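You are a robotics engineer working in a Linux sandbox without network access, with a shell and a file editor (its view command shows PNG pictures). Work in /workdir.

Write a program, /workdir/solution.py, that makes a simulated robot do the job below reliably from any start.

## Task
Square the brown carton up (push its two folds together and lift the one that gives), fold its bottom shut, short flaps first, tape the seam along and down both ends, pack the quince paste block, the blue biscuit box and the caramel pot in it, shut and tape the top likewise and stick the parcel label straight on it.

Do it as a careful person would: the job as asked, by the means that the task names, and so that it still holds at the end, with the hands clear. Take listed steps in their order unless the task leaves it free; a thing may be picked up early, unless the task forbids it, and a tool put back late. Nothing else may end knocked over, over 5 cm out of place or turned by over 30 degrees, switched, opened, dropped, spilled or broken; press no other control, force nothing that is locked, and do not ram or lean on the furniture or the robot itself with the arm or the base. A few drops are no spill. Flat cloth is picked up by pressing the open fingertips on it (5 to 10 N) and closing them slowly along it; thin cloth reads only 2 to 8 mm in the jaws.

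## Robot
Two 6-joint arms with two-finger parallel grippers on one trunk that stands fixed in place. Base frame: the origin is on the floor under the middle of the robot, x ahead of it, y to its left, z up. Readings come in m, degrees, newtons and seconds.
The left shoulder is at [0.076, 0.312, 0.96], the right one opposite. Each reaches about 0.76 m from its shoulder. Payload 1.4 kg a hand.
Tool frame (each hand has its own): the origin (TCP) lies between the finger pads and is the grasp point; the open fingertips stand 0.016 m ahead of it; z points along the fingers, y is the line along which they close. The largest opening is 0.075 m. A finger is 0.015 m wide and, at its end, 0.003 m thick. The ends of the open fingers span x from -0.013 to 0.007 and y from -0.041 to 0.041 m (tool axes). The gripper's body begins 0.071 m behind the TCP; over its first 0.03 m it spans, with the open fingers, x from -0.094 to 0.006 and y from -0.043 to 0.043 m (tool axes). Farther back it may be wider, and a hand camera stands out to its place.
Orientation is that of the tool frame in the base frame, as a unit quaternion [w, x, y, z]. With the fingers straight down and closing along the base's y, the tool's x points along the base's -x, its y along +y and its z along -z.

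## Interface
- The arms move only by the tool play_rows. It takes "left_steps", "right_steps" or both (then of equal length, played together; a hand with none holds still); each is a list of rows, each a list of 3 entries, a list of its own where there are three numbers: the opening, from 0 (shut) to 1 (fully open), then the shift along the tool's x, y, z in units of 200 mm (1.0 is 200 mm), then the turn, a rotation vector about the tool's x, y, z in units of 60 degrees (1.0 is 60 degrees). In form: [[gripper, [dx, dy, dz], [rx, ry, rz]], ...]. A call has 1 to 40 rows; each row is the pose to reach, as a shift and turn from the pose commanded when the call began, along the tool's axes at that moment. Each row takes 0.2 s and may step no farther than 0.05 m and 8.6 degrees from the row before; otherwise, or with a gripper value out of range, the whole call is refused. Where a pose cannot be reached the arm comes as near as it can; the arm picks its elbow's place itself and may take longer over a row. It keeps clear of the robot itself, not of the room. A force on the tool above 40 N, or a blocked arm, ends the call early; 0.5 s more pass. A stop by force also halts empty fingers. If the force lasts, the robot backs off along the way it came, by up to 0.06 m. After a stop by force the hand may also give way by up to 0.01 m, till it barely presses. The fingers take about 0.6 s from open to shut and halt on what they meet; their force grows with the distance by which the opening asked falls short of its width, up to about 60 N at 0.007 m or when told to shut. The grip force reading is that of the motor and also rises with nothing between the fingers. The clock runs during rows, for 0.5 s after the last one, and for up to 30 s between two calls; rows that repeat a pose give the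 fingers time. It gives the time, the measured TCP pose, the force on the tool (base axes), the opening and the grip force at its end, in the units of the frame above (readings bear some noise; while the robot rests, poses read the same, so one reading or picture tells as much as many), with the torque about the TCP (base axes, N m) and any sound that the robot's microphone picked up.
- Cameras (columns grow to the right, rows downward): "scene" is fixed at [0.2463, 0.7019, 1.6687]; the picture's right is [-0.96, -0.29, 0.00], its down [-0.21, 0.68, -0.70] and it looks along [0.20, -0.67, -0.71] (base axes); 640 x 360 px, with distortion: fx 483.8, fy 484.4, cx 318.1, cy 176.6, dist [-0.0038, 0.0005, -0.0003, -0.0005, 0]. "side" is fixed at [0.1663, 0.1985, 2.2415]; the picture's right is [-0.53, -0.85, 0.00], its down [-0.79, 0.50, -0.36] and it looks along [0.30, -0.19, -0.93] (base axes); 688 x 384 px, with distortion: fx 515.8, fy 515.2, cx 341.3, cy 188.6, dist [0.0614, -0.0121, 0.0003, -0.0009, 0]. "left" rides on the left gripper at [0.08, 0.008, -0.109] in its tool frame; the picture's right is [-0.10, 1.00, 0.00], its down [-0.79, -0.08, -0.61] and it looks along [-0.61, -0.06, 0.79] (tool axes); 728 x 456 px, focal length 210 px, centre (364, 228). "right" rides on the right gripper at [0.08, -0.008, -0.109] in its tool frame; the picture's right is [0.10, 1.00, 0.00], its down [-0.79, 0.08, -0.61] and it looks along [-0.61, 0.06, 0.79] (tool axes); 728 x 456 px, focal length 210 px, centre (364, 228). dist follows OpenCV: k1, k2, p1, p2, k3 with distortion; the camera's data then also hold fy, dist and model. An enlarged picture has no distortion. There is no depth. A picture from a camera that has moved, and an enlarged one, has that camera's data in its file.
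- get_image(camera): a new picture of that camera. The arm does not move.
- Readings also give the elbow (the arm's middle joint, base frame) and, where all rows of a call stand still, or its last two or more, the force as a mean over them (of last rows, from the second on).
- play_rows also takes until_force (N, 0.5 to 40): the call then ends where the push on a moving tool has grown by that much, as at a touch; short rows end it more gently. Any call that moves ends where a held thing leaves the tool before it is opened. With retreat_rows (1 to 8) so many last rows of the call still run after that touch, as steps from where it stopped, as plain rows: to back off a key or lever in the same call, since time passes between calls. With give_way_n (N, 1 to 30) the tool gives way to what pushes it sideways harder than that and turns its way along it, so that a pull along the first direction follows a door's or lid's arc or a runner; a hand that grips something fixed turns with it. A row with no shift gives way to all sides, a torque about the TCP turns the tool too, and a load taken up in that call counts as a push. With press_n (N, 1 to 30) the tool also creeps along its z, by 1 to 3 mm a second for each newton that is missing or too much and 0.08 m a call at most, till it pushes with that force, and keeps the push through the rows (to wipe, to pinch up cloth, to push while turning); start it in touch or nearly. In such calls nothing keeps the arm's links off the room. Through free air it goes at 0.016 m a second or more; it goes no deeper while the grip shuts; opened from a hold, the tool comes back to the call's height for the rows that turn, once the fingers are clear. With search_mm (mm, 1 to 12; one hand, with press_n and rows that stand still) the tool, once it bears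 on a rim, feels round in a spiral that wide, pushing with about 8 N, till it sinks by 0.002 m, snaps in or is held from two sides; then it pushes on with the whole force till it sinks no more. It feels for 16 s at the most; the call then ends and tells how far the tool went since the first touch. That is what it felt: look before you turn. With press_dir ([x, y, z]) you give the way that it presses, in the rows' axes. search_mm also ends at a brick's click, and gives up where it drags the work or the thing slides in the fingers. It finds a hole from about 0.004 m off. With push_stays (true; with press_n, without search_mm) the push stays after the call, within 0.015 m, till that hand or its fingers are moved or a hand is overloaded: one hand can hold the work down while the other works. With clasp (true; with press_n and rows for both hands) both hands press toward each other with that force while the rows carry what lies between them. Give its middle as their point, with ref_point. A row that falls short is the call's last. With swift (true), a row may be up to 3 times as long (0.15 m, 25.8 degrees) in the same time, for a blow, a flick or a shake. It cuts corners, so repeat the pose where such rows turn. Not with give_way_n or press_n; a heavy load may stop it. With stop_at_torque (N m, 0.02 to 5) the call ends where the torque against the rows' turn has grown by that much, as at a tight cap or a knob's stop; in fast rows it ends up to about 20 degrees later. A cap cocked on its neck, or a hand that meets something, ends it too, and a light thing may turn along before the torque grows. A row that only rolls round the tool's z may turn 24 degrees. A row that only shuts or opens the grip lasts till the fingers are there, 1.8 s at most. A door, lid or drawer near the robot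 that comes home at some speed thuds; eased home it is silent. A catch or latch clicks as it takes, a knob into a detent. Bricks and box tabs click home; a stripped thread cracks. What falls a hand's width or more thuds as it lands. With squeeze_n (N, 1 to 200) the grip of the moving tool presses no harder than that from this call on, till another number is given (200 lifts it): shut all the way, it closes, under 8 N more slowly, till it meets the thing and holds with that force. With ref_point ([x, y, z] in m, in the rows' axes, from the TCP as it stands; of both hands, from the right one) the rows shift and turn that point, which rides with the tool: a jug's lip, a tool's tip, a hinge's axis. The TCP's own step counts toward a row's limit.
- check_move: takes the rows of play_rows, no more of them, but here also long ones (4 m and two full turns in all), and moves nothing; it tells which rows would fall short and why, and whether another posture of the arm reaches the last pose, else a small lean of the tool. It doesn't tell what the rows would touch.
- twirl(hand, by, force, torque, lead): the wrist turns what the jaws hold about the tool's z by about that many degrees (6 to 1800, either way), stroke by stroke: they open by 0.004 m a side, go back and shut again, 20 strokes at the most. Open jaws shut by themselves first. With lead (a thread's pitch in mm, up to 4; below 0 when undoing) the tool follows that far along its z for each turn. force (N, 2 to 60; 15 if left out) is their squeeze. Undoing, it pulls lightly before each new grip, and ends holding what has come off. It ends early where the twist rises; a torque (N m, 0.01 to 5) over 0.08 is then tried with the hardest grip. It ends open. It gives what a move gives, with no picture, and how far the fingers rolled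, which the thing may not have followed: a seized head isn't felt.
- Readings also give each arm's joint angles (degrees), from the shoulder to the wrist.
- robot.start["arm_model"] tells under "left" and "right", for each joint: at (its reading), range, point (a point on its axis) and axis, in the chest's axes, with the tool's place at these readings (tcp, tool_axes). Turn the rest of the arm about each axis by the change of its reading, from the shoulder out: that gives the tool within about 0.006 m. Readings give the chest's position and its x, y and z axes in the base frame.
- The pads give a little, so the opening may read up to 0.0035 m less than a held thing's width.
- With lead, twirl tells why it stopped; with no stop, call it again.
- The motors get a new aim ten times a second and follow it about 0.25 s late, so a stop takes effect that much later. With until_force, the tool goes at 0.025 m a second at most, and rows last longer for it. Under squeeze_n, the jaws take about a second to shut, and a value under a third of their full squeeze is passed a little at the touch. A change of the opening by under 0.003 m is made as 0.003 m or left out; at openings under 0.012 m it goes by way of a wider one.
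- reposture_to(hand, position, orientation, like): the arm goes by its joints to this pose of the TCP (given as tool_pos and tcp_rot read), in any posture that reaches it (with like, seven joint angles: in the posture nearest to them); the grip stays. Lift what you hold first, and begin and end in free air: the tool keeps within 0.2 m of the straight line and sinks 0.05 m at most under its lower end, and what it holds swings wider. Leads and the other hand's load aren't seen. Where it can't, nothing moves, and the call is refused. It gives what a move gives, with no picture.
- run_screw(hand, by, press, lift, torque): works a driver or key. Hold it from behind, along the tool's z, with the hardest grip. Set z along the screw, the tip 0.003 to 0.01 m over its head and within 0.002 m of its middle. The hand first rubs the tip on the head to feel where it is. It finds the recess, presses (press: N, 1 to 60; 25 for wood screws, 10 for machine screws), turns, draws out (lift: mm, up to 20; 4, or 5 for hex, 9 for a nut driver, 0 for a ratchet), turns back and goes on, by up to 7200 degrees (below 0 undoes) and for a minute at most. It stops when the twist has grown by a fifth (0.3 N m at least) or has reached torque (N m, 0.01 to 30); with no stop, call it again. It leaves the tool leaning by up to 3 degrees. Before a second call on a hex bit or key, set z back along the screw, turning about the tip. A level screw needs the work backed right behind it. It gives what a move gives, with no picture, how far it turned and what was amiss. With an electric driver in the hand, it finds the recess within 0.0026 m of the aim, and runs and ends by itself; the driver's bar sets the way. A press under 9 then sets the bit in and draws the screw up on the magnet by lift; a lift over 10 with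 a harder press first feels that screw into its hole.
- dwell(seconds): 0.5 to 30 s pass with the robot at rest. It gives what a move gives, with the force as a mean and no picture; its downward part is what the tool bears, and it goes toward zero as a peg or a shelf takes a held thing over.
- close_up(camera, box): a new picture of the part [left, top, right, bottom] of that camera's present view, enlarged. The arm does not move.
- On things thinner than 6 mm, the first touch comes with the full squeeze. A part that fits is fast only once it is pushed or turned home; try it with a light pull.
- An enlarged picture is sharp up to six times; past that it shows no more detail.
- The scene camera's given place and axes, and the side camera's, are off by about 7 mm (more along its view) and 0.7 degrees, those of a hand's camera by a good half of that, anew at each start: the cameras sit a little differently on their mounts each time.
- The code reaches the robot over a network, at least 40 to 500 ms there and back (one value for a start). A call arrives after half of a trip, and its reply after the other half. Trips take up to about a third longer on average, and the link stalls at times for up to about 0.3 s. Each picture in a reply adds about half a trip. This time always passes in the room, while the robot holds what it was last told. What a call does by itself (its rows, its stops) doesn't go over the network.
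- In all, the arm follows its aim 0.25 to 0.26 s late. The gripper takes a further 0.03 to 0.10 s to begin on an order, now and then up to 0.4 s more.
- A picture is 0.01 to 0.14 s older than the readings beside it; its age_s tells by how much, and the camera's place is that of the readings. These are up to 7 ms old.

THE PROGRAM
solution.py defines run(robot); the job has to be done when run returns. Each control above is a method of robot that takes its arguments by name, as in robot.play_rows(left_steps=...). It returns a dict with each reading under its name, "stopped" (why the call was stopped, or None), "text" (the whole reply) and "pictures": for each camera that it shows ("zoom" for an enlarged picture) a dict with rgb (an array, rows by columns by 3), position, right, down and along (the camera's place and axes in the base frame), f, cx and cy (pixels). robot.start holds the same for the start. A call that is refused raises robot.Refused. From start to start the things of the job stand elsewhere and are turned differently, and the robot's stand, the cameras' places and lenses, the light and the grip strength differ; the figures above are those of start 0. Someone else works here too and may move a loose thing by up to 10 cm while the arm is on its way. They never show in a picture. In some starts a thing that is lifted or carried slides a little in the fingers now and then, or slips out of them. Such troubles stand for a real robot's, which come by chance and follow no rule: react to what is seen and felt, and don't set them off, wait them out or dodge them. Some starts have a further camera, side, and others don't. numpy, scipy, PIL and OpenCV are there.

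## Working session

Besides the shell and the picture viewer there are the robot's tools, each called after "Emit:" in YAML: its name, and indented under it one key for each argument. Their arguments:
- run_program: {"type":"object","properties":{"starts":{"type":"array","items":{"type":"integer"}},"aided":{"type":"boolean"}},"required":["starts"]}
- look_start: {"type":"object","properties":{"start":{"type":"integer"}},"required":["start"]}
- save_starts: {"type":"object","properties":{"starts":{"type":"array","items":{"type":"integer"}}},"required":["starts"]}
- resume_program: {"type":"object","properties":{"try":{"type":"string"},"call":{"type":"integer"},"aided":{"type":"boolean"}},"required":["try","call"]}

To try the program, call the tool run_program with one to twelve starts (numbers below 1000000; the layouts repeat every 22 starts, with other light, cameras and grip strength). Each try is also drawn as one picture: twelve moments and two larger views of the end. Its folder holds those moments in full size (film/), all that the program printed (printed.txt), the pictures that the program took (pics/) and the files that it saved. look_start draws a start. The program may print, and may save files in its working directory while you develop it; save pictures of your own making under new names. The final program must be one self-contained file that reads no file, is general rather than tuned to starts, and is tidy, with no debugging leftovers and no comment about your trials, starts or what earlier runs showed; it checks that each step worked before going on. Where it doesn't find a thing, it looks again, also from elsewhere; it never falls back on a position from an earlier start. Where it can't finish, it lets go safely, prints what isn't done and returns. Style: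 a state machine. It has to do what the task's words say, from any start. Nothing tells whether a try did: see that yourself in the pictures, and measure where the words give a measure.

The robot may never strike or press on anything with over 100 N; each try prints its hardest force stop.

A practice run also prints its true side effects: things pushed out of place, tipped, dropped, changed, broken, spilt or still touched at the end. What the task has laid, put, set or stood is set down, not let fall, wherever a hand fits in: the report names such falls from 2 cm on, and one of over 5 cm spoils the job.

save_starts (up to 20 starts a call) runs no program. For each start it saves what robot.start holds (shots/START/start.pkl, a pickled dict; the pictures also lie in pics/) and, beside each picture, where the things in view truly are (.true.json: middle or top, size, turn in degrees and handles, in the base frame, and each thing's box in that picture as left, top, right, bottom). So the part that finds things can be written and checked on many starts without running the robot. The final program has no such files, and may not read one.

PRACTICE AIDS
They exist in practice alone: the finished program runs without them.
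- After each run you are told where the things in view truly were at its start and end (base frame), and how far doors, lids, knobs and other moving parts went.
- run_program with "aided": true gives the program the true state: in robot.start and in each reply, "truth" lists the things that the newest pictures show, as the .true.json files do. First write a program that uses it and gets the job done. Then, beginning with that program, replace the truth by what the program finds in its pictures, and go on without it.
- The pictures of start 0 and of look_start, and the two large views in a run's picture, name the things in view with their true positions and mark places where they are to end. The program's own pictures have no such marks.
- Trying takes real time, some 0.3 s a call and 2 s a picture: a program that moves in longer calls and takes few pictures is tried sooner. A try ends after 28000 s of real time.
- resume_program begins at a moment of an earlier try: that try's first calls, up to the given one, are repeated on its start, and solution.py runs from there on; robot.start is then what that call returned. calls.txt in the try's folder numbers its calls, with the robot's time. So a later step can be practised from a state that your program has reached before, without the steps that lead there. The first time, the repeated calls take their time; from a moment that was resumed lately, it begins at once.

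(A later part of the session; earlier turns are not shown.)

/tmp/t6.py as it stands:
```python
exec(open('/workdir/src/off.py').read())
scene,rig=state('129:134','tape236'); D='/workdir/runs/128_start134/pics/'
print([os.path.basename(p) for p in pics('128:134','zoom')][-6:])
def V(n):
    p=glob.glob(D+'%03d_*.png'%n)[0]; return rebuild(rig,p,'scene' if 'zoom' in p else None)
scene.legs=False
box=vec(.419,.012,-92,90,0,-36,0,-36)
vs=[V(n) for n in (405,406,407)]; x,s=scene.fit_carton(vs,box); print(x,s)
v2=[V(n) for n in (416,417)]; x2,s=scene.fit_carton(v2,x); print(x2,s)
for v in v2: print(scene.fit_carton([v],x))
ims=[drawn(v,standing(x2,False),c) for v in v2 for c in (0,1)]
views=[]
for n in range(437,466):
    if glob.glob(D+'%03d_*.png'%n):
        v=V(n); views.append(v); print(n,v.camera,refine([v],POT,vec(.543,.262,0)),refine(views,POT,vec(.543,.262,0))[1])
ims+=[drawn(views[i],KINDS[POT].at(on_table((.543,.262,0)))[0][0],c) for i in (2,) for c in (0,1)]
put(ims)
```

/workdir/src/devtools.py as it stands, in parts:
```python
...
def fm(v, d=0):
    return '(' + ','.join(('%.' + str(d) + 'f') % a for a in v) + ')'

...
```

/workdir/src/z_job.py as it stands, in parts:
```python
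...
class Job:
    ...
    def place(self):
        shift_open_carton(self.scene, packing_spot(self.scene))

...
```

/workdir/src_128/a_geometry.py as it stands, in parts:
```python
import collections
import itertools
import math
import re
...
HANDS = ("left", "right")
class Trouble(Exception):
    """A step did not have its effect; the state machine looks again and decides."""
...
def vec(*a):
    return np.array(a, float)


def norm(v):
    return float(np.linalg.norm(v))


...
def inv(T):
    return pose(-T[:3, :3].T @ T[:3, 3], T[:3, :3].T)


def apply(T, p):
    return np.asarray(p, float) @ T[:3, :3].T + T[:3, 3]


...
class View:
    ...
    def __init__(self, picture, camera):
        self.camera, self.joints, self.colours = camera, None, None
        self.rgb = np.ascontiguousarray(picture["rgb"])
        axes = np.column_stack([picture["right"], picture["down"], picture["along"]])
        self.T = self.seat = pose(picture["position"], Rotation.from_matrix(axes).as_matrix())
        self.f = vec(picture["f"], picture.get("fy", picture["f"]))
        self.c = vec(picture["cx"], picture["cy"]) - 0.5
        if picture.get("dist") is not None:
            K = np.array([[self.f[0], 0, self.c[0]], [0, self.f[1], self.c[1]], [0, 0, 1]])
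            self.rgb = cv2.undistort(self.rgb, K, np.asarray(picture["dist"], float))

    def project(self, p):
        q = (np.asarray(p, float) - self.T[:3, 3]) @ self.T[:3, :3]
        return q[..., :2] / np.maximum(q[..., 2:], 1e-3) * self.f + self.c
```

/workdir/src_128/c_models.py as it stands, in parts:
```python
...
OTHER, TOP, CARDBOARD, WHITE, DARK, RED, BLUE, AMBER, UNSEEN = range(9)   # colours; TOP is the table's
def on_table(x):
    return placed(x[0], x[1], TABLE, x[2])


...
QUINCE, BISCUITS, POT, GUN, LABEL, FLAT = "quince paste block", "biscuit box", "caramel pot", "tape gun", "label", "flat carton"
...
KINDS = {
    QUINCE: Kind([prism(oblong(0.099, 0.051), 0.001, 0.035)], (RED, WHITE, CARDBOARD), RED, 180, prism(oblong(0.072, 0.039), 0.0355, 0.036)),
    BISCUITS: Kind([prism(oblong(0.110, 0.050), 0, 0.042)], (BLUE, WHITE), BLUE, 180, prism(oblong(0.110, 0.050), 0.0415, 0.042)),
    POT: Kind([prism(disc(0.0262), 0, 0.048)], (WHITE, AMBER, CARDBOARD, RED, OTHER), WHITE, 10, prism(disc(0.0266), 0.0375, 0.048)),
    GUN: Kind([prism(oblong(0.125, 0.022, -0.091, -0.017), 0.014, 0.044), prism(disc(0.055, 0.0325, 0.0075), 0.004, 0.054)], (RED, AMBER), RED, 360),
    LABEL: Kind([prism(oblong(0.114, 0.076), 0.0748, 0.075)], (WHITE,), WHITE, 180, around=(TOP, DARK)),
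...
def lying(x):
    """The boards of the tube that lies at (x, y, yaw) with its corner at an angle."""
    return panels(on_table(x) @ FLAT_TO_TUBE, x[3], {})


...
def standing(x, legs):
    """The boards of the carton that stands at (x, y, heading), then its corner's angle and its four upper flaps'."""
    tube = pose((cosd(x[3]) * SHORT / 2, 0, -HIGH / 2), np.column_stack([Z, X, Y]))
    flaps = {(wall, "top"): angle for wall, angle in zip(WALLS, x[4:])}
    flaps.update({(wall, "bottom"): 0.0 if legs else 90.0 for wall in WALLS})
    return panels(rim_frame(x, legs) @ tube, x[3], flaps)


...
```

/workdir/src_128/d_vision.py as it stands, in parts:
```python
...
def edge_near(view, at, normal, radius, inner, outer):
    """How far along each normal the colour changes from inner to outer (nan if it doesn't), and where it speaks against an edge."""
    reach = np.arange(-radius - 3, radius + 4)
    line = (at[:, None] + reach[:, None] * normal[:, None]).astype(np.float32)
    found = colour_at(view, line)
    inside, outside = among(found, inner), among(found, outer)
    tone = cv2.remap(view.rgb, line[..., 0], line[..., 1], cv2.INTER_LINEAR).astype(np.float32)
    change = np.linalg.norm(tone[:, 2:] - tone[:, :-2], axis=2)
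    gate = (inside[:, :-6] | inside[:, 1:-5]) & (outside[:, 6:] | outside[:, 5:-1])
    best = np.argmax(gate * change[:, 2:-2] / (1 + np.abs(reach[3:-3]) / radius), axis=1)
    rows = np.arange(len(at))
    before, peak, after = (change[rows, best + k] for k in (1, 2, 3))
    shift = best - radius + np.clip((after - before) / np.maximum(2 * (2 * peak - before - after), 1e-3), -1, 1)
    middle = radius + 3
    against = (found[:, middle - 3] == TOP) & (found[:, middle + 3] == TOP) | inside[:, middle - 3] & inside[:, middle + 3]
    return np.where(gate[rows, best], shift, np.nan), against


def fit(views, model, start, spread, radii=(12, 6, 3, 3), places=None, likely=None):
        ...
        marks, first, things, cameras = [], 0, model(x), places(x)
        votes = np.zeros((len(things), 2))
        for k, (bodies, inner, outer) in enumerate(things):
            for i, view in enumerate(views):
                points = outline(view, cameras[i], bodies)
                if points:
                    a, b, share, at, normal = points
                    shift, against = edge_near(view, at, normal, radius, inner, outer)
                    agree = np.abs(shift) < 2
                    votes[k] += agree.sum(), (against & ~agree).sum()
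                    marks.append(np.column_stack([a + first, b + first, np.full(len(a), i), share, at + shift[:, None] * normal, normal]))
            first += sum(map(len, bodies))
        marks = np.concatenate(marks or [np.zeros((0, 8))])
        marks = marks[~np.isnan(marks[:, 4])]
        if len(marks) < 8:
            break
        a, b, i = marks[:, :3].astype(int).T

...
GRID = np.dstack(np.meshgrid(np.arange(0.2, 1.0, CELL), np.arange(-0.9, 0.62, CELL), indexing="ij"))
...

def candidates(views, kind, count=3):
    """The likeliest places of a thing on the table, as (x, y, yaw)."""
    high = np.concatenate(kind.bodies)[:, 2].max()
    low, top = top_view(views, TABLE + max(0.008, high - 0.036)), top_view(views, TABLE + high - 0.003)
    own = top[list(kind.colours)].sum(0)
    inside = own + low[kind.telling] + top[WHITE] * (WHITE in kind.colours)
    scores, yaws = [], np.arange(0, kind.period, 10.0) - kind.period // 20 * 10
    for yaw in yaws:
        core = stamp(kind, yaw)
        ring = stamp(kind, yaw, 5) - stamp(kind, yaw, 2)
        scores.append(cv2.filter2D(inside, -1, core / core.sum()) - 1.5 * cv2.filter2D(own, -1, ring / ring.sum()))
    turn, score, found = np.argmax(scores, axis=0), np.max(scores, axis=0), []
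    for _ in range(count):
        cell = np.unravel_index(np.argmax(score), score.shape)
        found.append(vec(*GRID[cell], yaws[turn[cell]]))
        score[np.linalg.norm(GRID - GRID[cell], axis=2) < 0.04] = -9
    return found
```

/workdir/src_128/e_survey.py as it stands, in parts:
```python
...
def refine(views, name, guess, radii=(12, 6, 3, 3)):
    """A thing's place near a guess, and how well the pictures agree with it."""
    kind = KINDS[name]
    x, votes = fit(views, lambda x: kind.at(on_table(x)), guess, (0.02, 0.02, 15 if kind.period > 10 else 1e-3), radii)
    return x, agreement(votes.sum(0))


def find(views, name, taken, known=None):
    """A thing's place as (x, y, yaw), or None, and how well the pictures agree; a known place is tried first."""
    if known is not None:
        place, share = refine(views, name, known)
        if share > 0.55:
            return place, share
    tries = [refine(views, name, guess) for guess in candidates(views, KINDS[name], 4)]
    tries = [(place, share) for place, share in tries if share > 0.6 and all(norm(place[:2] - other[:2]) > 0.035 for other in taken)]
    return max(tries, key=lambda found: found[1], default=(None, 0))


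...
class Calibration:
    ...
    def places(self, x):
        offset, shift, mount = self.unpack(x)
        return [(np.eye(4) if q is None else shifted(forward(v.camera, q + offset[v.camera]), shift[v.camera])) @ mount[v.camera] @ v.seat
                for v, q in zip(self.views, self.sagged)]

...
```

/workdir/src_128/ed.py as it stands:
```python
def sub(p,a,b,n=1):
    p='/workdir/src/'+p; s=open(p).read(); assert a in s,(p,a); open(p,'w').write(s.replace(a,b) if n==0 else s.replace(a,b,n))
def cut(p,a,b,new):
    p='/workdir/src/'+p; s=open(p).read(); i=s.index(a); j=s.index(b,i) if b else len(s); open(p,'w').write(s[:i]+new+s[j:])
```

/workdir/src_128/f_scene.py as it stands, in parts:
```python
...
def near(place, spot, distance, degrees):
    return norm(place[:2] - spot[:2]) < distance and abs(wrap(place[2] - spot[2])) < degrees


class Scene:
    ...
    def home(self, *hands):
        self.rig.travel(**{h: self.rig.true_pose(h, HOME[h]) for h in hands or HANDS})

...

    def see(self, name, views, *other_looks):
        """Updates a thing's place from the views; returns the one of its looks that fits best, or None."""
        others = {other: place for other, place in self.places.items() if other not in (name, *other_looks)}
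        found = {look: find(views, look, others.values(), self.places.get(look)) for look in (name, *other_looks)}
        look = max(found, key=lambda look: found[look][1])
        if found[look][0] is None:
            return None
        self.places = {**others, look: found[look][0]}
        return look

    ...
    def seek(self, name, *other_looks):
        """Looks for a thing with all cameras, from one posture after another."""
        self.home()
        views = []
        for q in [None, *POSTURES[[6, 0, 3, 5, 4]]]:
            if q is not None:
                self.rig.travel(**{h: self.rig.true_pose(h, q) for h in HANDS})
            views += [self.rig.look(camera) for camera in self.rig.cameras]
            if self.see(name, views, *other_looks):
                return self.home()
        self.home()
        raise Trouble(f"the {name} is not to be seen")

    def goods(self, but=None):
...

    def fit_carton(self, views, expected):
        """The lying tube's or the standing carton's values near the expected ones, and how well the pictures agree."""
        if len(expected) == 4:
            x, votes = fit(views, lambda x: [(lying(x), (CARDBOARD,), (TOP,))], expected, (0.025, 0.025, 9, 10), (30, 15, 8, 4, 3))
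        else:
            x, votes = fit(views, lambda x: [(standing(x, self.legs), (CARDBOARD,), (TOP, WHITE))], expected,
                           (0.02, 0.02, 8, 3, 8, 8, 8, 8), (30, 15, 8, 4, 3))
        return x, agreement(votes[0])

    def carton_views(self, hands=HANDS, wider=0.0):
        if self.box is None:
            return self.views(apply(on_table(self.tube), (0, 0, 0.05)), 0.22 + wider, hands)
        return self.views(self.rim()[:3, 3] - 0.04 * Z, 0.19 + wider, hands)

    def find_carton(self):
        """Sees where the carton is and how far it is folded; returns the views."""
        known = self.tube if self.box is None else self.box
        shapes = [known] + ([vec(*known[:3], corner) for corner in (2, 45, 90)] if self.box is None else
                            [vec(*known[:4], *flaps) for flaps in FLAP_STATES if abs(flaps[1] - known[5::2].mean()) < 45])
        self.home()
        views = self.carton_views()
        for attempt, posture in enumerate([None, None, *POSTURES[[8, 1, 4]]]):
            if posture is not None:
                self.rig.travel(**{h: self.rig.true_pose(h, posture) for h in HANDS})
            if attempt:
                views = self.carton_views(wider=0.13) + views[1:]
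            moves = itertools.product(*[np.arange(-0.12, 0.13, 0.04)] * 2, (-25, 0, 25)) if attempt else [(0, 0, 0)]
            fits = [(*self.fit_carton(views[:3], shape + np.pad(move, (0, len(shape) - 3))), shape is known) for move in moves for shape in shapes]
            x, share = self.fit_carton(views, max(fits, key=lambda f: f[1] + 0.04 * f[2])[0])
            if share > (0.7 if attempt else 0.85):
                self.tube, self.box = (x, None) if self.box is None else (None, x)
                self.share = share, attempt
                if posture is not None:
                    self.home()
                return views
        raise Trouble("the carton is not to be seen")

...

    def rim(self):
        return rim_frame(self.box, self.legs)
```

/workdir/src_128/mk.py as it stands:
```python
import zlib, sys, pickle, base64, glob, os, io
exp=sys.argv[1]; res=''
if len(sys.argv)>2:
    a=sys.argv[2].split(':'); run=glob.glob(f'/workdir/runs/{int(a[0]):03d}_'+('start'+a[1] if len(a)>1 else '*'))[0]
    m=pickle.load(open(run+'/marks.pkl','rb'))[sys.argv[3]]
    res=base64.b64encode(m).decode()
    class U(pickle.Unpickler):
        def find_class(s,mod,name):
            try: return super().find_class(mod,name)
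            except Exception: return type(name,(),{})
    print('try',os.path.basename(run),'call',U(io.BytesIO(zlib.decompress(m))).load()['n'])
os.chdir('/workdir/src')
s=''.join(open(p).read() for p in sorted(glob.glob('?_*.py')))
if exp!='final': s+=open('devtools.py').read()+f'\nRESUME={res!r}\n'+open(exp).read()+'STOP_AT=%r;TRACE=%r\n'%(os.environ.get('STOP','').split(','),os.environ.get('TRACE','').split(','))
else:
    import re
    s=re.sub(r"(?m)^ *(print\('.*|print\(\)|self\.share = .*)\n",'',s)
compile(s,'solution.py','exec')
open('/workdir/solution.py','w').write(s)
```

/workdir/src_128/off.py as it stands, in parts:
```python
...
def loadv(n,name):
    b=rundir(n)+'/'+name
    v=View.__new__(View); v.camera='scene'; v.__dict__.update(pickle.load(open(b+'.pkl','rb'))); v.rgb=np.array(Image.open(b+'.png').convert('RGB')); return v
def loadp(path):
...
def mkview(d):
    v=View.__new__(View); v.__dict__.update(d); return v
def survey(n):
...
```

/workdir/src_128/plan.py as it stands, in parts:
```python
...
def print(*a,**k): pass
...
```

View /tmp/m.png

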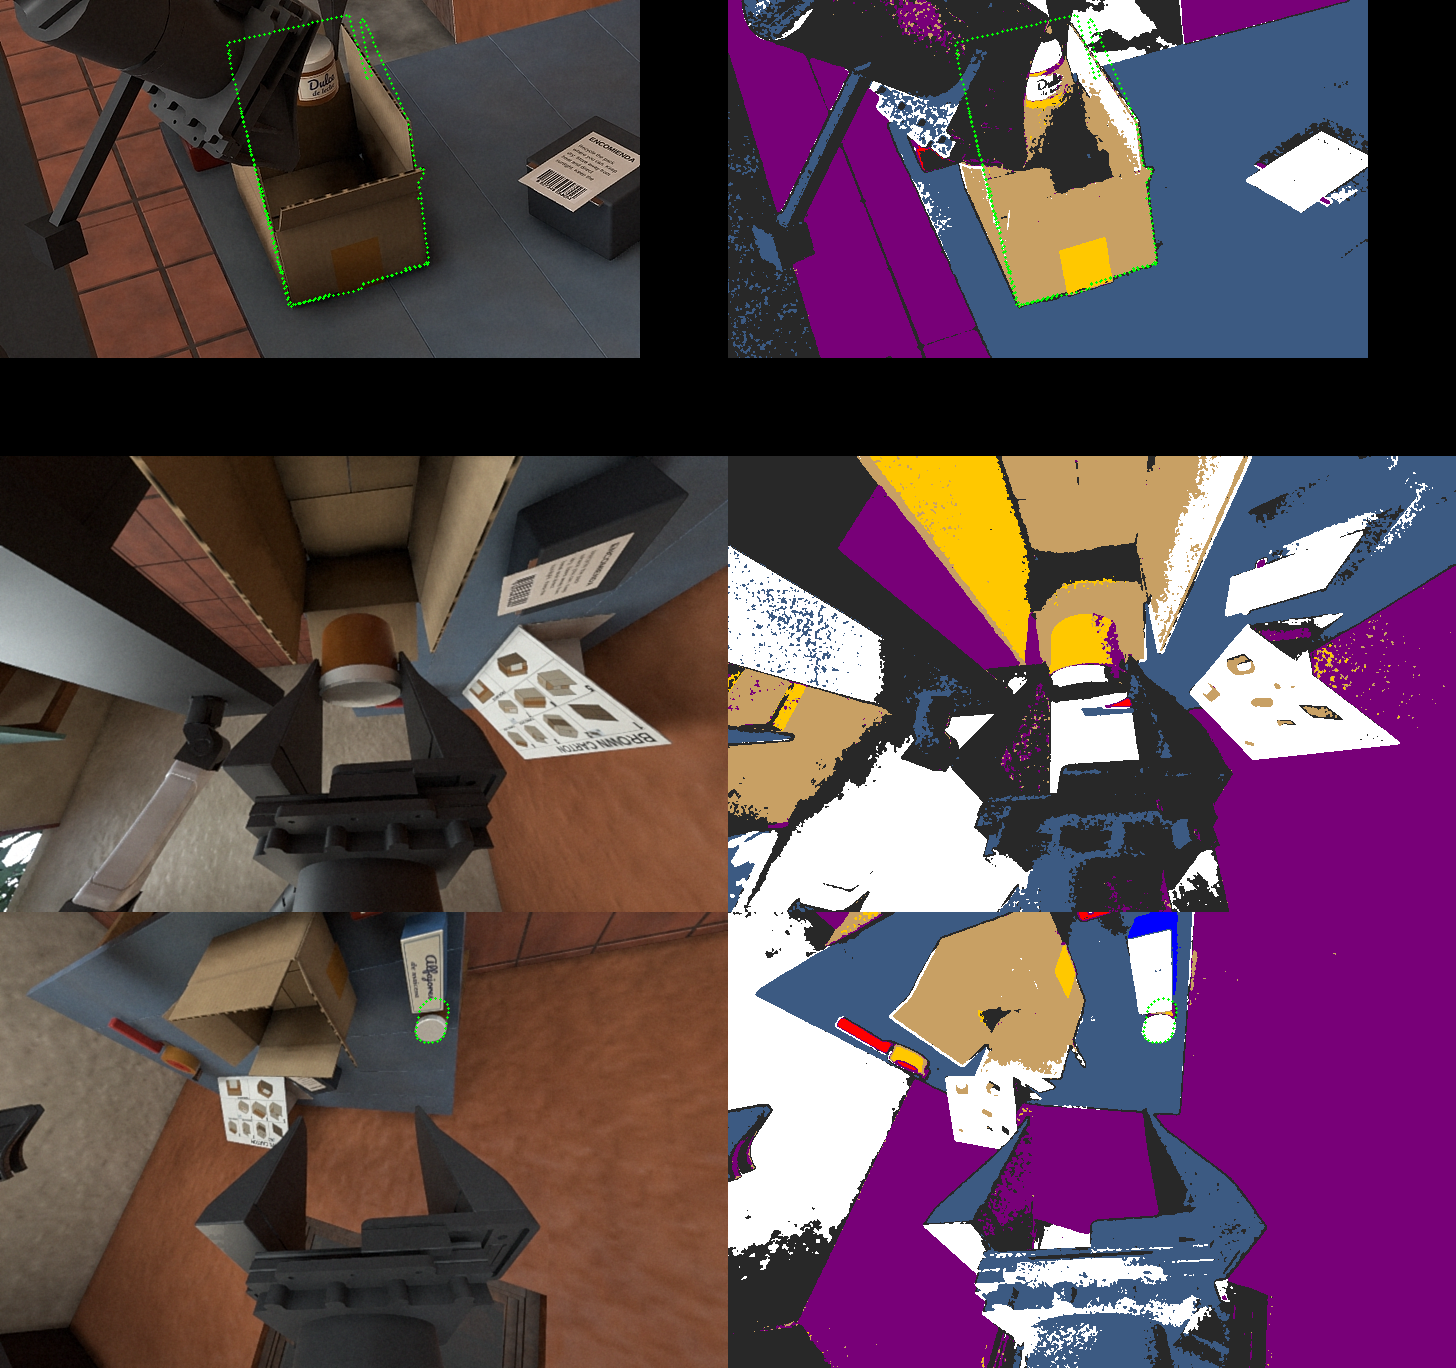

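```bash
cd /workdir/src; cat > /tmp/e.py <<'EOF'
from ed import *
sub('f_scene.py','''    def see(self, name, views, *other_looks):
        """Updates a thing's place from the views; returns the one of its looks that fits best, or None."""
''','''    def without_carton(self, view):
        """The view with the carton blacked out, so that it counts neither for nor against a thing that it hides."""
        cover, view = np.zeros_like(view.colours), copy.copy(view)
        for board in lying(self.tube) if self.box is None else standing(self.box, self.legs):
            if apply(inv(view.T), board)[:, 2].min() > 0.015:
                cv2.fillConvexPoly(cover, cv2.convexHull(np.int32(view.project(board))), 1)
        view.colours = np.where(cover & (view.colours == CARDBOARD), np.uint8(DARK), view.colours)
        return view

    def see(self, name, views, *other_looks):
        """Updates a thing's place from the views; returns the one of its looks that fits best, or None."""
        views = [self.without_carton(view) for view in views]
''')
sub('f_scene.py','''            if self.see(name, views, *other_looks):
                return self.home()
        self.home()
        raise Trouble''','''            if self.see(name, views, *other_looks):
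                return self.home()
        self.home()
        if not any(self.see(name, [view for view in views if view.camera == h], *other_looks) for h in HANDS):
            raise Trouble''')
sub('f_scene.py','''    def fit_carton(self, views, expected):''','''    def fit_carton(self, views, expected, radii=(30, 15, 8, 4, 3)):''')
sub('f_scene.py','''(0.025, 0.025, 9, 10), (30, 15, 8, 4, 3))''','''(0.025, 0.025, 9, 10), radii)''')
sub('f_scene.py','''(0.02, 0.02, 8, 3, 8, 8, 8, 8), (30, 15, 8, 4, 3))''','''(0.02, 0.02, 8, 3, 8, 8, 8, 8), radii)''')
cut('f_scene.py','''        known = self.tube if self.box is None else self.box
        seen, _ = self.fit''','''    def rim(self):''','''        known, views = self.tube if self.box is None else self.box, self.carton_views(hands)
        (seen, share), (close, close_share) = self.fit_carton(views, known), self.fit_carton(views, known, (8, 4, 3))
        print('   confirm', fm((seen - known)[:3] * (1000, 1000, 1)), '%.2f' % share, fm((close - known)[:3] * (1000, 1000, 1)), '%.2f' % close_share)
        if not near(close if close_share > max(0.6, share - 0.03) else seen, known, 0.012, 6):
            raise Trouble("the carton has moved")

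''')
sub('a_geometry.py','import collections\n','import collections\nimport copy\n')
EOF
cat ed.py; PYTHONPATH=. python3 /tmp/e.py; sed -n '/def seek/,/def goods/p;/def confirm_carton/,$p' f_scene.py
cat >> /tmp/t6.py <<'EOF'
scene.box=x
print(scene.fit_carton(v2,x,(8,4,3)))
for k in (4,8,12,24): print(k,refine([scene.without_carton(v) for v in views[:k]],POT,vec(.543,.262,0)))
del scene.places[POT]; print(scene.see(POT,views[:4]),scene.see(POT,views[:8]),scene.places.get(POT))
EOF
python3 /tmp/t6.py | tail -6
```

```text
def sub(p,a,b,n=1):
    p='/workdir/src/'+p; s=open(p).read(); assert a in s,(p,a); open(p,'w').write(s.replace(a,b) if n==0 else s.replace(a,b,n))
def cut(p,a,b,new):
    p='/workdir/src/'+p; s=open(p).read(); i=s.index(a); j=s.index(b,i) if b else len(s); open(p,'w').write(s[:i]+new+s[j:])
    def seek(self, name, *other_looks):
        """Looks for a thing with all cameras, from one posture after another."""
        self.home()
        views = []
        for q in [None, *POSTURES[[6, 0, 3, 5, 4]]]:
            if q is not None:
                self.rig.travel(**{h: self.rig.true_pose(h, q) for h in HANDS})
            views += [self.rig.look(camera) for camera in self.rig.cameras]
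            if self.see(name, views, *other_looks):
                return self.home()
        self.home()
        if not any(self.see(name, [view for view in views if view.camera == h], *other_looks) for h in HANDS):
            raise Trouble(f"the {name} is not to be seen")

    def goods(self, but=None):
    def confirm_carton(self, hands):
        """Makes sure, while these hands are on their way to it, that the carton is where it was seen."""
        known, views = self.tube if self.box is None else self.box, self.carton_views(hands)
        (seen, share), (close, close_share) = self.fit_carton(views, known), self.fit_carton(views, known, (8, 4, 3))
        print('   confirm', fm((seen - known)[:3] * (1000, 1000, 1)), '%.2f' % share, fm((close - known)[:3] * (1000, 1000, 1)), '%.2f' % close_share)
        if not near(close if close_share > max(0.6, share - 0.03) else seen, known, 0.012, 6):
            raise Trouble("the carton has moved")

    def rim(self):
        return rim_frame(self.box, self.legs)
(array([  0.4227,   0.0126, -91.2464,  89.1754,   0.9655, -38.8414,   0.9281, -34.02  ]), np.float64(0.9186046511627907))
4 (array([ 0.5409,  0.2617, -0.    ]), np.float64(0.5402298850574713))
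8 (array([ 0.5415,  0.261 , -0.    ]), np.float64(0.573170731707317))
12 (array([ 0.5417,  0.2606, -0.    ]), np.float64(0.603448275862069))
24 (array([ 0.5427,  0.2602, -0.    ]), np.float64(0.6067864271457086))
None None None
```

```bash
cd /workdir/src; cat > /tmp/e.py <<'EOF'
from ed import *
cut('f_scene.py','''    def without_carton''','''        found = {look''','''    def see(self, name, views, *other_looks):
        """Updates a thing's place from the views; returns the one of its looks that fits best, or None."""
        others = {other: place for other, place in self.places.items() if other not in (name, *other_looks)}
        bodies = [apply(on_table(place), body) for other, place in others.items() for body in KINDS[other].bodies]
        views = [view.beside(bodies + (lying(self.tube) if self.box is None else standing(self.box, self.legs))) for view in views]
''')
sub('a_geometry.py','''        axes = np.column_stack([picture["right"]''','''        self.covered = np.zeros(self.rgb.shape[:2], np.uint8)
        axes = np.column_stack([picture["right"]''')
open('a_geometry.py','a').write('''
    def beside(self, bodies):
        """The same view with the pixels marked that these bodies cover; another thing's edge needn't show there."""
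        view = copy.copy(self)
        view.covered = self.covered.copy()
        for body in bodies:
            if apply(inv(self.T), body)[:, 2].min() > 0.015:
                cv2.fillConvexPoly(view.covered, cv2.convexHull(np.int32(self.project(body))), 1)
        return view
''')
sub('d_vision.py','''    middle = radius + 3
    against = (found[:, middle - 3] == TOP) & (found[:, middle + 3] == TOP) | inside[:, middle - 3] & inside[:, middle + 3]
''','''    sides, covered = [radius, radius + 6], view.covered[tuple(np.int32(at + 2.5 * normal).T[::-1])] > 0
    against = (found[:, sides] == TOP).all(1) | inside[:, sides].all(1) & ~covered
''')
EOF
PYTHONPATH=. python3 /tmp/e.py; grep -n "edge_near(" *.py | cut -c1-150; sed -i '/without_carton/d' /tmp/t6.py; cat >> /tmp/t6.py <<'EOF'
_f=find
def find(*a):
    r=_f(*a); print(r); return r
for k in (4,8,24): scene.see(POT,views[:k])
EOF
python3 /tmp/t6.py | tail -5
```

```text
d_vision.py:72:def edge_near(view, at, normal, radius, inner, outer):
d_vision.py:106:                    shift, against = edge_near(view, at, normal, radius, inner, outer)
j_tape.py:87:        roll = -0.001 * edge_near(view, rim, (beyond - rim) / scale[:, None], 18, (AMBER,), (OTHER, TOP, WHITE, CARDBOARD))[0] / scale
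(array([  0.4227,   0.0126, -91.2464,  89.1754,   0.9655, -38.8414,   0.9281, -34.02  ]), np.float64(0.9186046511627907))
None None None
(None, 0)
(None, 0)
(None, 0)
```

```bash
cd /workdir/src; cat > /tmp/e.py <<'EOF'
from ed import *
sub('d_vision.py','''    sides, covered = [radius, radius + 6], view.covered[tuple(np.int32(at + 2.5 * normal).T[::-1])] > 0
    against = (found[:, sides] == TOP).all(1) | inside[:, sides].all(1) & ~covered
''','''    sides = [radius, radius + 6]
    against = (found[:, sides] == TOP).all(1) | inside[:, sides].all(1)
''')
sub('d_vision.py','''                    agree = np.abs(shift) < 2
                    votes[k] += agree.sum(), (against & ~agree).sum()''','''                    agree, bare = np.abs(shift) < 2, view.covered[tuple(np.int32(at + 2.5 * normal).T[::-1])] == 0
                    votes[k] += agree.sum(), (against & bare & ~agree).sum()''')
EOF
PYTHONPATH=. python3 /tmp/e.py;  cat >> /tmp/t6.py <<'EOF'
_r=refine
def refine(*a):
    r=_r(*a); print('  refine',fm(a[2],3),r); return r
print(scene.places)
for k in (4,8,24): scene.see(POT,views[:k])
scene.places[POT]=vec(.543,.262,0)
for k in (4,8,24): scene.see(POT,views[:k])
EOF
python3 /tmp/t6.py | tail -24
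```

```text
(None, 0)
(None, 0)
{'label': array([ 0.6629, -0.1107, 20.7229]), 'tape gun': array([ 0.5726, -0.6836, -3.7742]), 'biscuit box': array([  0.4507,   0.2599, 179.479 ]), 'quince paste block': array([  0.3438,   0.2264, -90.4538])}
  refine (0.772,-0.324,0.000) (array([ 0.7784, -0.3235, -0.    ]), np.float64(0.22522522522522523))
  refine (0.796,-0.692,0.000) (array([ 0.7951, -0.6888, -0.    ]), np.float64(0.20863309352517986))
  refine (0.812,-0.316,0.000) (array([ 0.7801, -0.3232, -0.    ]), np.float64(0.22727272727272727))
  refine (0.704,-0.064,0.000) (array([ 0.7082, -0.0506,  0.    ]), np.float64(0.2978723404255319))
(None, 0)
  refine (0.768,-0.328,0.000) (array([ 0.7786, -0.3241, -0.    ]), np.float64(0.21428571428571427))
  refine (0.792,-0.692,0.000) (array([ 0.7944, -0.6891, -0.    ]), np.float64(0.20901639344262296))
  refine (0.996,-0.764,0.000) (array([ 0.9882, -0.7573,  0.    ]), np.float64(0.096045197740113))
  refine (0.768,-0.484,0.000) (array([ 0.7853, -0.48  , -0.    ]), np.float64(0.14772727272727273))
(None, 0)
  refine (0.768,-0.324,0.000) (array([ 0.7785, -0.3239,  0.    ]), np.float64(0.21756756756756757))
  refine (0.792,-0.692,0.000) (array([ 0.7943, -0.6891, -0.    ]), np.float64(0.21745152354570638))
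  refine (0.996,-0.764,0.000) (array([ 0.9888, -0.7571,  0.    ]), np.float64(0.11067193675889328))
  refine (0.264,-0.900,0.000) (array([ 0.264, -0.9  ,  0.   ]), np.float64(0.0))
(None, 0)
  refine (0.543,0.262,0.000) (array([ 0.5412,  0.2615, -0.    ]), np.float64(0.6578947368421053))
(array([ 0.5412,  0.2615, -0.    ]), np.float64(0.6578947368421053))
  refine (0.541,0.261,-0.000) (array([ 0.5417,  0.261 , -0.    ]), np.float64(0.6808510638297872))
(array([ 0.5417,  0.261 , -0.    ]), np.float64(0.6808510638297872))
  refine (0.542,0.261,-0.000) (array([ 0.5427,  0.2602, -0.    ]), np.float64(0.7291196388261851))
(array([ 0.5427,  0.2602, -0.    ]), np.float64(0.7291196388261851))
```

```bash
cd /workdir/src; grep -n "candidates(\|find(" ?_*.py | cut -c1-170; cat > /tmp/e.py <<'EOF'
from ed import *
sub('d_vision.py','''def candidates(views, kind, count=3):
    """The likeliest places of a thing on the table, as (x, y, yaw)."""''','''def candidates(views, kind, count=3, known=None):
    """The likeliest places of a thing on the table, as (x, y, yaw), and as many again near its last known place."""''')
sub('d_vision.py','''    for _ in range(count):
        cell = np.unravel_index(np.argmax(score), score.shape)
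''','''    for far in [0] * count + ([] if known is None else [np.linalg.norm(GRID - known[:2], axis=2) > 0.16] * count):
        cell = np.unravel_index(np.argmax(score - 9 * far), score.shape)
''')
sub('e_survey.py','candidates(views, KINDS[name], 4)]','candidates(views, KINDS[name], 4, known)]')
EOF
PYTHONPATH=. python3 /tmp/e.py;  cat >> /tmp/t6.py <<'EOF'
refine=_r
for d in ((0.08,0),(0,-0.08),(-0.06,-0.06)):
  for k in (4,8,24):
    scene.places[POT]=vec(.543+d[0],.262+d[1],0); scene.see(POT,views[:k])
EOF
python3 /tmp/t6.py | tail -9
```

```text
d_vision.py:172:def candidates(views, kind, count=3):
e_survey.py:13:def find(views, name, taken, known=None):
e_survey.py:19:    tries = [refine(views, name, guess) for guess in candidates(views, KINDS[name], 4)]
e_survey.py:75:    for guess in candidates([view for view in views if view.joints is None], KINDS[FLAT]):
e_survey.py:83:        place, _ = find(views, name, places.values())
f_scene.py:52:        found = {look: find(views, look, others.values(), self.places.get(look)) for look in (name, *other_looks)}
(array([ 0.5412,  0.2619, -0.    ]), np.float64(0.6623376623376623))
(array([ 0.5416,  0.2612, -0.    ]), np.float64(0.7050359712230215))
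(array([ 0.5427,  0.2602, -0.    ]), np.float64(0.7278911564625851))
(array([ 0.5412,  0.2619, -0.    ]), np.float64(0.6623376623376623))
(array([ 0.5414,  0.261 , -0.    ]), np.float64(0.704225352112676))
(array([ 0.5427,  0.2602, -0.    ]), np.float64(0.7278911564625851))
(array([ 0.5412,  0.2615, -0.    ]), np.float64(0.6578947368421053))
(array([ 0.5418,  0.2609, -0.    ]), np.float64(0.6808510638297872))
(array([ 0.5427,  0.2602, -0.    ]), np.float64(0.7278911564625851))
```

```bash
cd /workdir/src; cat > /tmp/e.py <<'EOF'
from ed import *
sub('e_survey.py','candidates(views, KINDS[name], 4, known)]','candidates(views, KINDS[name], 8 if known is None else 4, known)]')
sub('off.py',"convert('RGB')); return v","convert('RGB')); v.covered=np.zeros(v.rgb.shape[:2],'u1'); return v")
sub('off.py',"v.__dict__.update(d); return v","v.__dict__.update(d); v.covered=np.zeros(v.colours.shape,'u1') if v.colours is not None else None; return v")
EOF
PYTHONPATH=. python3 /tmp/e.py; grep -n "overview\|def save_views" -A2 devtools.py | cut -c1-260; python3 mk.py x8.py; timeout 400 python3 fake.py 3 | tail -5
```

```text
24:    rig = scene.rig; keep = rig.robot; rig.robot = None; ov = scene.overview; rgb = ov.rgb; ov.rgb = None; ov.colours = np.zeros(ov.colours.shape, np.uint8)
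25:    SAVED[name] = zlib.compress(pickle.dumps(dict(n=keep.n, rig=rig.__dict__, scene={k: v for k, v in scene.__dict__.items() if k not in ('rig', 'overview')}, ov=ov.__dict__, extra=extra)))
26-    rig.robot = keep; ov.rgb = rgb
27-    pickle.dump(SAVED, open('marks.pkl', 'wb'))
--
37:        scene.overview = View.__new__(View); scene.overview.__dict__.update(st['ov'])
38-    else:
39-        rig.__init__(spy)
--
113:def save_views(views, name, extra=None):
114-    pickle.dump(([dict(v.__dict__) for v in views], extra), open(name + '.pkl', 'wb'))
115-def things(scene, tag=''):
['survey', 'clear', 'drag', 'square', 'stand', 'first_flaps', 'second_flap', 'tape', 'turn', 'place', 'flare', 'pack', 'pack', 'pack', 'spread', 'first_flaps', 'second_flap', 'tape', 'label', 'smooth'] 465 calls, t 753, cpu 12 9 (0,0,0) 0.89
   label (0.0,0.0,0.0) 0.89
The job is done.
```

Emit:
run_program:
  starts: [134,128,136,137,138,139,140,141,142,143,144,145]
  aided: true

```text
start 134: the program ran to its end; ended at 896 s after 530 calls; force stops 0; side effects: none; picture: runs/130_start134/film.png
truly, at the start (base frame, m): brown carton middle [0.492, -0.266, 0.742], turned -84.0 degrees; quince paste block middle [0.4, -0.07, 0.758], turned 143.0 degrees; brown carton inside top [0.448, -0.271, 0.813], turned -84.0 degrees; blue biscuit box middle [0.526, 0.034, 0.761], turned -80.0 degrees; caramel pot middle [0.39, 0.123, 0.764], turned -27.0 degrees; parcel label middle [0.659, -0.113, 0.815], turned -70.0 degrees; brown carton left bottom flap middle [0.407, -0.24, 0.748], turned to 0.0 degrees (shut 90.0, open 0.0); brown carton front bottom flap middle [0.407, -0.275, 0.742], turned to 0.0 degrees (shut 90.0, open 0.0); brown carton left wall middle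 [0.488, -0.231, 0.748], turned to 2.0 degrees (shut 90.0, open 0.0); brown carton back bottom flap middle [0.422, -0.415, 0.751], turned to 0.0 degrees (shut 90.0, open 0.0); brown carton left top flap middle [0.57, -0.222, 0.748], turned to 0.0 degrees (shut 90.0, open 0.0); brown carton right bottom flap middle [0.43, -0.449, 0.744], turned to -0.0 degrees (shut 90.0, open 0.0); brown carton back wall middle [0.508, -0.405, 0.751], turned to 178.0 degrees (shut 90.0, open 0.0); brown carton front top flap middle [0.578, -0.256, 0.742], turned to 0.0 degrees (shut 90.0, open 0.0); brown carton right wall middle [0.512, -0.44, 0.744], turned to 2.0 degrees (shut 90.0, open 0.0)
truly, at the end (base frame, m): brown carton middle [0.508, -0.159, 0.792], turned -15.0 degrees; quince paste block middle [0.507, -0.234, 0.806], turned -15.0 degrees; brown carton inside top [0.489, -0.228, 0.748], turned -15.0 degrees; blue biscuit box middle [0.515, -0.237, 0.767], turned 165.0 degrees; caramel pot middle [0.423, -0.216, 0.771], turned -87.0 degrees; parcel label middle [0.499, -0.203, 0.845], turned -105.0 degrees; brown carton left top flap middle [0.421, -0.209, 0.839], turned to 89.9 degrees (shut 90.0, open 0.0); brown carton back top flap middle [0.48, -0.263, 0.843], turned to 90.2 degrees (shut 90.0, open 0.0); brown carton left wall middle [0.387, -0.2, 0.792], turned to 89.6 degrees (shut 90.0, open 0.0); brown carton front top flap middle [0.499, -0.193, 0.843], turned to 90.2 degrees (shut 90.0, open 0.0); brown carton back wall middle [0.471, -0.297, 0.792], turned to 90.4 degrees (shut 90.0, open 0.0); brown carton right top flap middle [0.558, -0.247, 0.839], turned to 89.9 degrees (shut 90.0, open 0.0); brown carton left bottom flap middle [0.421, -0.209,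 0.745], turned to 89.7 degrees (shut 90.0, open 0.0); brown carton back bottom flap middle [0.48, -0.263, 0.742], turned to 90.0 degrees (shut 90.0, open 0.0); brown carton right wall middle [0.593, -0.256, 0.792], turned to 89.6 degrees (shut 90.0, open 0.0); brown carton front bottom flap middle [0.499, -0.193, 0.742], turned to 90.0 degrees (shut 90.0, open 0.0)
truly, parts that move: brown carton left bottom flap turns from 90 (shut) to 0 (open) degrees: 0 at the start, 0 to 117.8 on the way, 89.7 at the end; brown carton front bottom flap turns from 90 (shut) to 0 (open) degrees: 0 at the start, -1.3 to 90.4 on the way, 90 at the end; brown carton left wall turns from 90 (shut) to 0 (open) degrees: 2 at the start, 2 to 135 on the way, 89.6 at the end; brown carton back bottom flap turns from 90 (shut) to 0 (open) degrees: 0 at the start, -12.4 to 90.4 on the way, 90 at the end; brown carton left top flap turns from 90 (shut) to 0 (open) degrees: 0 at the start, -72.9 to 117.7 on the way, 89.9 at the end; brown carton right bottom flap turns from 90 (shut) to 0 (open) degrees: -0 at the start, -0 to 117.3 on the way, 89.7 at the end; brown carton back wall turns from 90 (shut) to 0 (open) degrees: 178 at the start, 45 to 178 on the way, 90.4 at the end; brown carton front top flap turns from 90 (shut) to 0 (open) degrees: 0 at the start, -20.9 to 90.4 on the way, 90.2 at the end
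smooth run 20 8

start 128: the program ran to its end; ended at 949 s after 562 calls; force stops 0; side effects: none; picture: runs/130_start128/film.png
truly, at the start (base frame, m): brown carton middle [0.5, -0.276, 0.742], turned -76.0 degrees; quince paste block middle [0.38, -0.03, 0.758], turned 18.0 degrees; brown carton inside top [0.457, -0.287, 0.813], turned -76.0 degrees; blue biscuit box middle [0.501, -0.059, 0.761], turned -91.0 degrees; caramel pot middle [0.558, 0.065, 0.764], turned -84.0 degrees; parcel label middle [0.665, -0.085, 0.815], turned -72.0 degrees; brown carton left bottom flap middle [0.411, -0.263, 0.748], turned to 0.0 degrees (shut 90.0, open 0.0); brown carton front bottom flap middle [0.416, -0.298, 0.742], turned to 0.0 degrees (shut 90.0, open 0.0); brown carton left wall middle [0.491, -0.242, 0.748], turned to 2.0 degrees (shut 90.0, open 0.0); brown carton back bottom flap middle [0.451, -0.433, 0.751], turned to 0.0 degrees (shut 90.0, open 0.0); brown carton left top flap middle [0.571, -0.222, 0.748], turned to 0.0 degrees (shut 90.0, open 0.0); brown carton front top flap middle [0.583, -0.255, 0.742], turned to 0.0 degrees (shut 90.0, open 0.0); brown carton right bottom flap middle [0.463, -0.466, 0.744], turned to -0.0 degrees (shut 90.0, open 0.0); brown carton back wall middle [0.534, -0.412, 0.751], turned to 178.0 degrees (shut 90.0, open 0.0); brown carton right wall middle [0.543, -0.446, 0.744], turned to 2.0 degrees (shut 90.0, open 0.0); brown carton back top flap middle [0.618, -0.39, 0.751], turned to 0.0 degrees (shut 90.0, open 0.0)
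truly, at the end (base frame, m): brown carton middle [0.501, -0.139, 0.792], turned -14.0 degrees; parcel label middle [0.495, -0.184, 0.845], turned -103.0 degrees; brown carton left top flap middle [0.415, -0.192, 0.839], turned to 89.9 degrees (shut 90.0, open 0.0); brown carton back top flap middle [0.476, -0.244, 0.843], turned to 90.2 degrees (shut 90.0, open 0.0); brown carton back wall middle [0.468, -0.279, 0.792], turned to 90.2 degrees (shut 90.0, open 0.0); brown carton left wall middle [0.38, -0.184, 0.792], turned to 89.8 degrees (shut 90.0, open 0.0); brown carton front top flap middle [0.493, -0.174, 0.843], turned to 90.2 degrees (shut 90.0, open 0.0); brown carton right top flap middle [0.553, -0.226, 0.839], turned to 89.9 degrees (shut 90.0, open 0.0); brown carton right wall middle [0.588, -0.234, 0.792], turned to 89.8 degrees (shut 90.0, open 0.0)
truly, parts that move: brown carton left bottom flap turns from 90 (shut) to 0 (open) degrees: 0 at the start, 0 to 117.6 on the way, 89.7 at the end; brown carton front bottom flap turns from 90 (shut) to 0 (open) degrees: 0 at the start, 0 to 90.4 on the way, 90 at the end; brown carton left wall turns from 90 (shut) to 0 (open) degrees: 2 at the start, 2 to 135 on the way, 89.8 at the end; brown carton back bottom flap turns from 90 (shut) to 0 (open) degrees: 0 at the start, -11.8 to 90.4 on the way, 90 at the end; brown carton left top flap turns from 90 (shut) to 0 (open) degrees: 0 at the start, -79.2 to 117.7 on the way, 89.9 at the end; brown carton front top flap turns from 90 (shut) to 0 (open) degrees: 0 at the start, -19 to 90.4 on the way, 90.2 at the end; brown carton right bottom flap turns from 90 (shut) to 0 (open) degrees: -0 at the start, -0 to 117.8 on the way, 89.7 at the end; brown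 carton back wall turns from 90 (shut) to 0 (open) degrees: 178 at the start, 45 to 178 on the way, 90.2 at the end
smooth run 21 8

start 136: the program ran to its end; ended at 1044 s after 563 calls; force stops 0; side effects: none; picture: runs/130_start136/film.png
truly, at the start (base frame, m): brown carton middle [0.501, -0.182, 0.742], turned -92.0 degrees; quince paste block middle [0.415, 0.153, 0.758], turned 79.0 degrees; brown carton inside top [0.457, -0.181, 0.813], turned -92.0 degrees; blue biscuit box middle [0.528, 0.059, 0.761], turned 1.0 degrees; caramel pot middle [0.717, 0.164, 0.764], turned 160.0 degrees; parcel label middle [0.702, -0.113, 0.815], turned -79.0 degrees; brown carton left bottom flap middle [0.42, -0.145, 0.748], turned to 0.0 degrees (shut 90.0, open 0.0); brown carton front bottom flap middle [0.415, -0.18, 0.742], turned to 0.0 degrees (shut 90.0, open 0.0); brown carton back bottom flap middle [0.411, -0.32, 0.751], turned to 0.0 degrees (shut 90.0, open 0.0); brown carton left wall middle [0.502, -0.147, 0.748], turned to 2.0 degrees (shut 90.0, open 0.0); brown carton back wall middle [0.497, -0.322, 0.751], turned to 178.0 degrees (shut 90.0, open 0.0); brown carton left top flap middle [0.584, -0.149, 0.748], turned to 0.0 degrees (shut 90.0, open 0.0); brown carton front top flap middle [0.587, -0.184, 0.742], turned to 0.0 degrees (shut 90.0, open 0.0); brown carton back top flap middle [0.584, -0.324, 0.751], turned to 0.0 degrees (shut 90.0, open 0.0)
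truly, at the end (base frame, m): brown carton middle [0.51, -0.134, 0.792], turned -14.0 degrees; parcel label middle [0.5, -0.179, 0.845], turned -104.0 degrees; brown carton left top flap middle [0.423, -0.187, 0.839], turned to 89.9 degrees (shut 90.0, open 0.0); brown carton back top flap middle [0.484, -0.239, 0.843], turned to 90.2 degrees (shut 90.0, open 0.0); brown carton back wall middle [0.475, -0.274, 0.792], turned to 90.1 degrees (shut 90.0, open 0.0); brown carton left wall middle [0.389, -0.178, 0.792], turned to 89.9 degrees (shut 90.0, open 0.0); brown carton front top flap middle [0.501, -0.169, 0.843], turned to 90.2 degrees (shut 90.0, open 0.0); brown carton right top flap middle [0.561, -0.221, 0.839], turned to 89.9 degrees (shut 90.0, open 0.0); brown carton right wall middle [0.596, -0.23, 0.792], turned to 89.9 degrees (shut 90.0, open 0.0); brown carton front bottom flap middle [0.501, -0.169, 0.742], turned to 90.0 degrees (shut 90.0, open 0.0)
truly, parts that move: brown carton left bottom flap turns from 90 (shut) to 0 (open) degrees: 0 at the start, 0 to 117.4 on the way, 89.7 at the end; brown carton front bottom flap turns from 90 (shut) to 0 (open) degrees: 0 at the start, -0.4 to 90.4 on the way, 90 at the end; brown carton back bottom flap turns from 90 (shut) to 0 (open) degrees: 0 at the start, -12.6 to 90.4 on the way, 90 at the end; brown carton left wall turns from 90 (shut) to 0 (open) degrees: 2 at the start, 2 to 135 on the way, 89.9 at the end; brown carton back wall turns from 90 (shut) to 0 (open) degrees: 178 at the start, 45 to 178 on the way, 90.1 at the end; brown carton left top flap turns from 90 (shut) to 0 (open) degrees: 0 at the start, -78.3 to 118.3 on the way, 89.9 at the end; brown carton front top flap turns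 from 90 (shut) to 0 (open) degrees: 0 at the start, -19.5 to 90.4 on the way, 90.2 at the end; brown carton back top flap turns from 90 (shut) to 0 (open) degrees: 0 at the start, -15.1 to 90.4 on the way, 90.2 at the end
smooth run 20 8

start 137: the program ran to its end; ended at 1973 s after 1098 calls; force stops 0; side effects: none; picture: runs/130_start137/film.png
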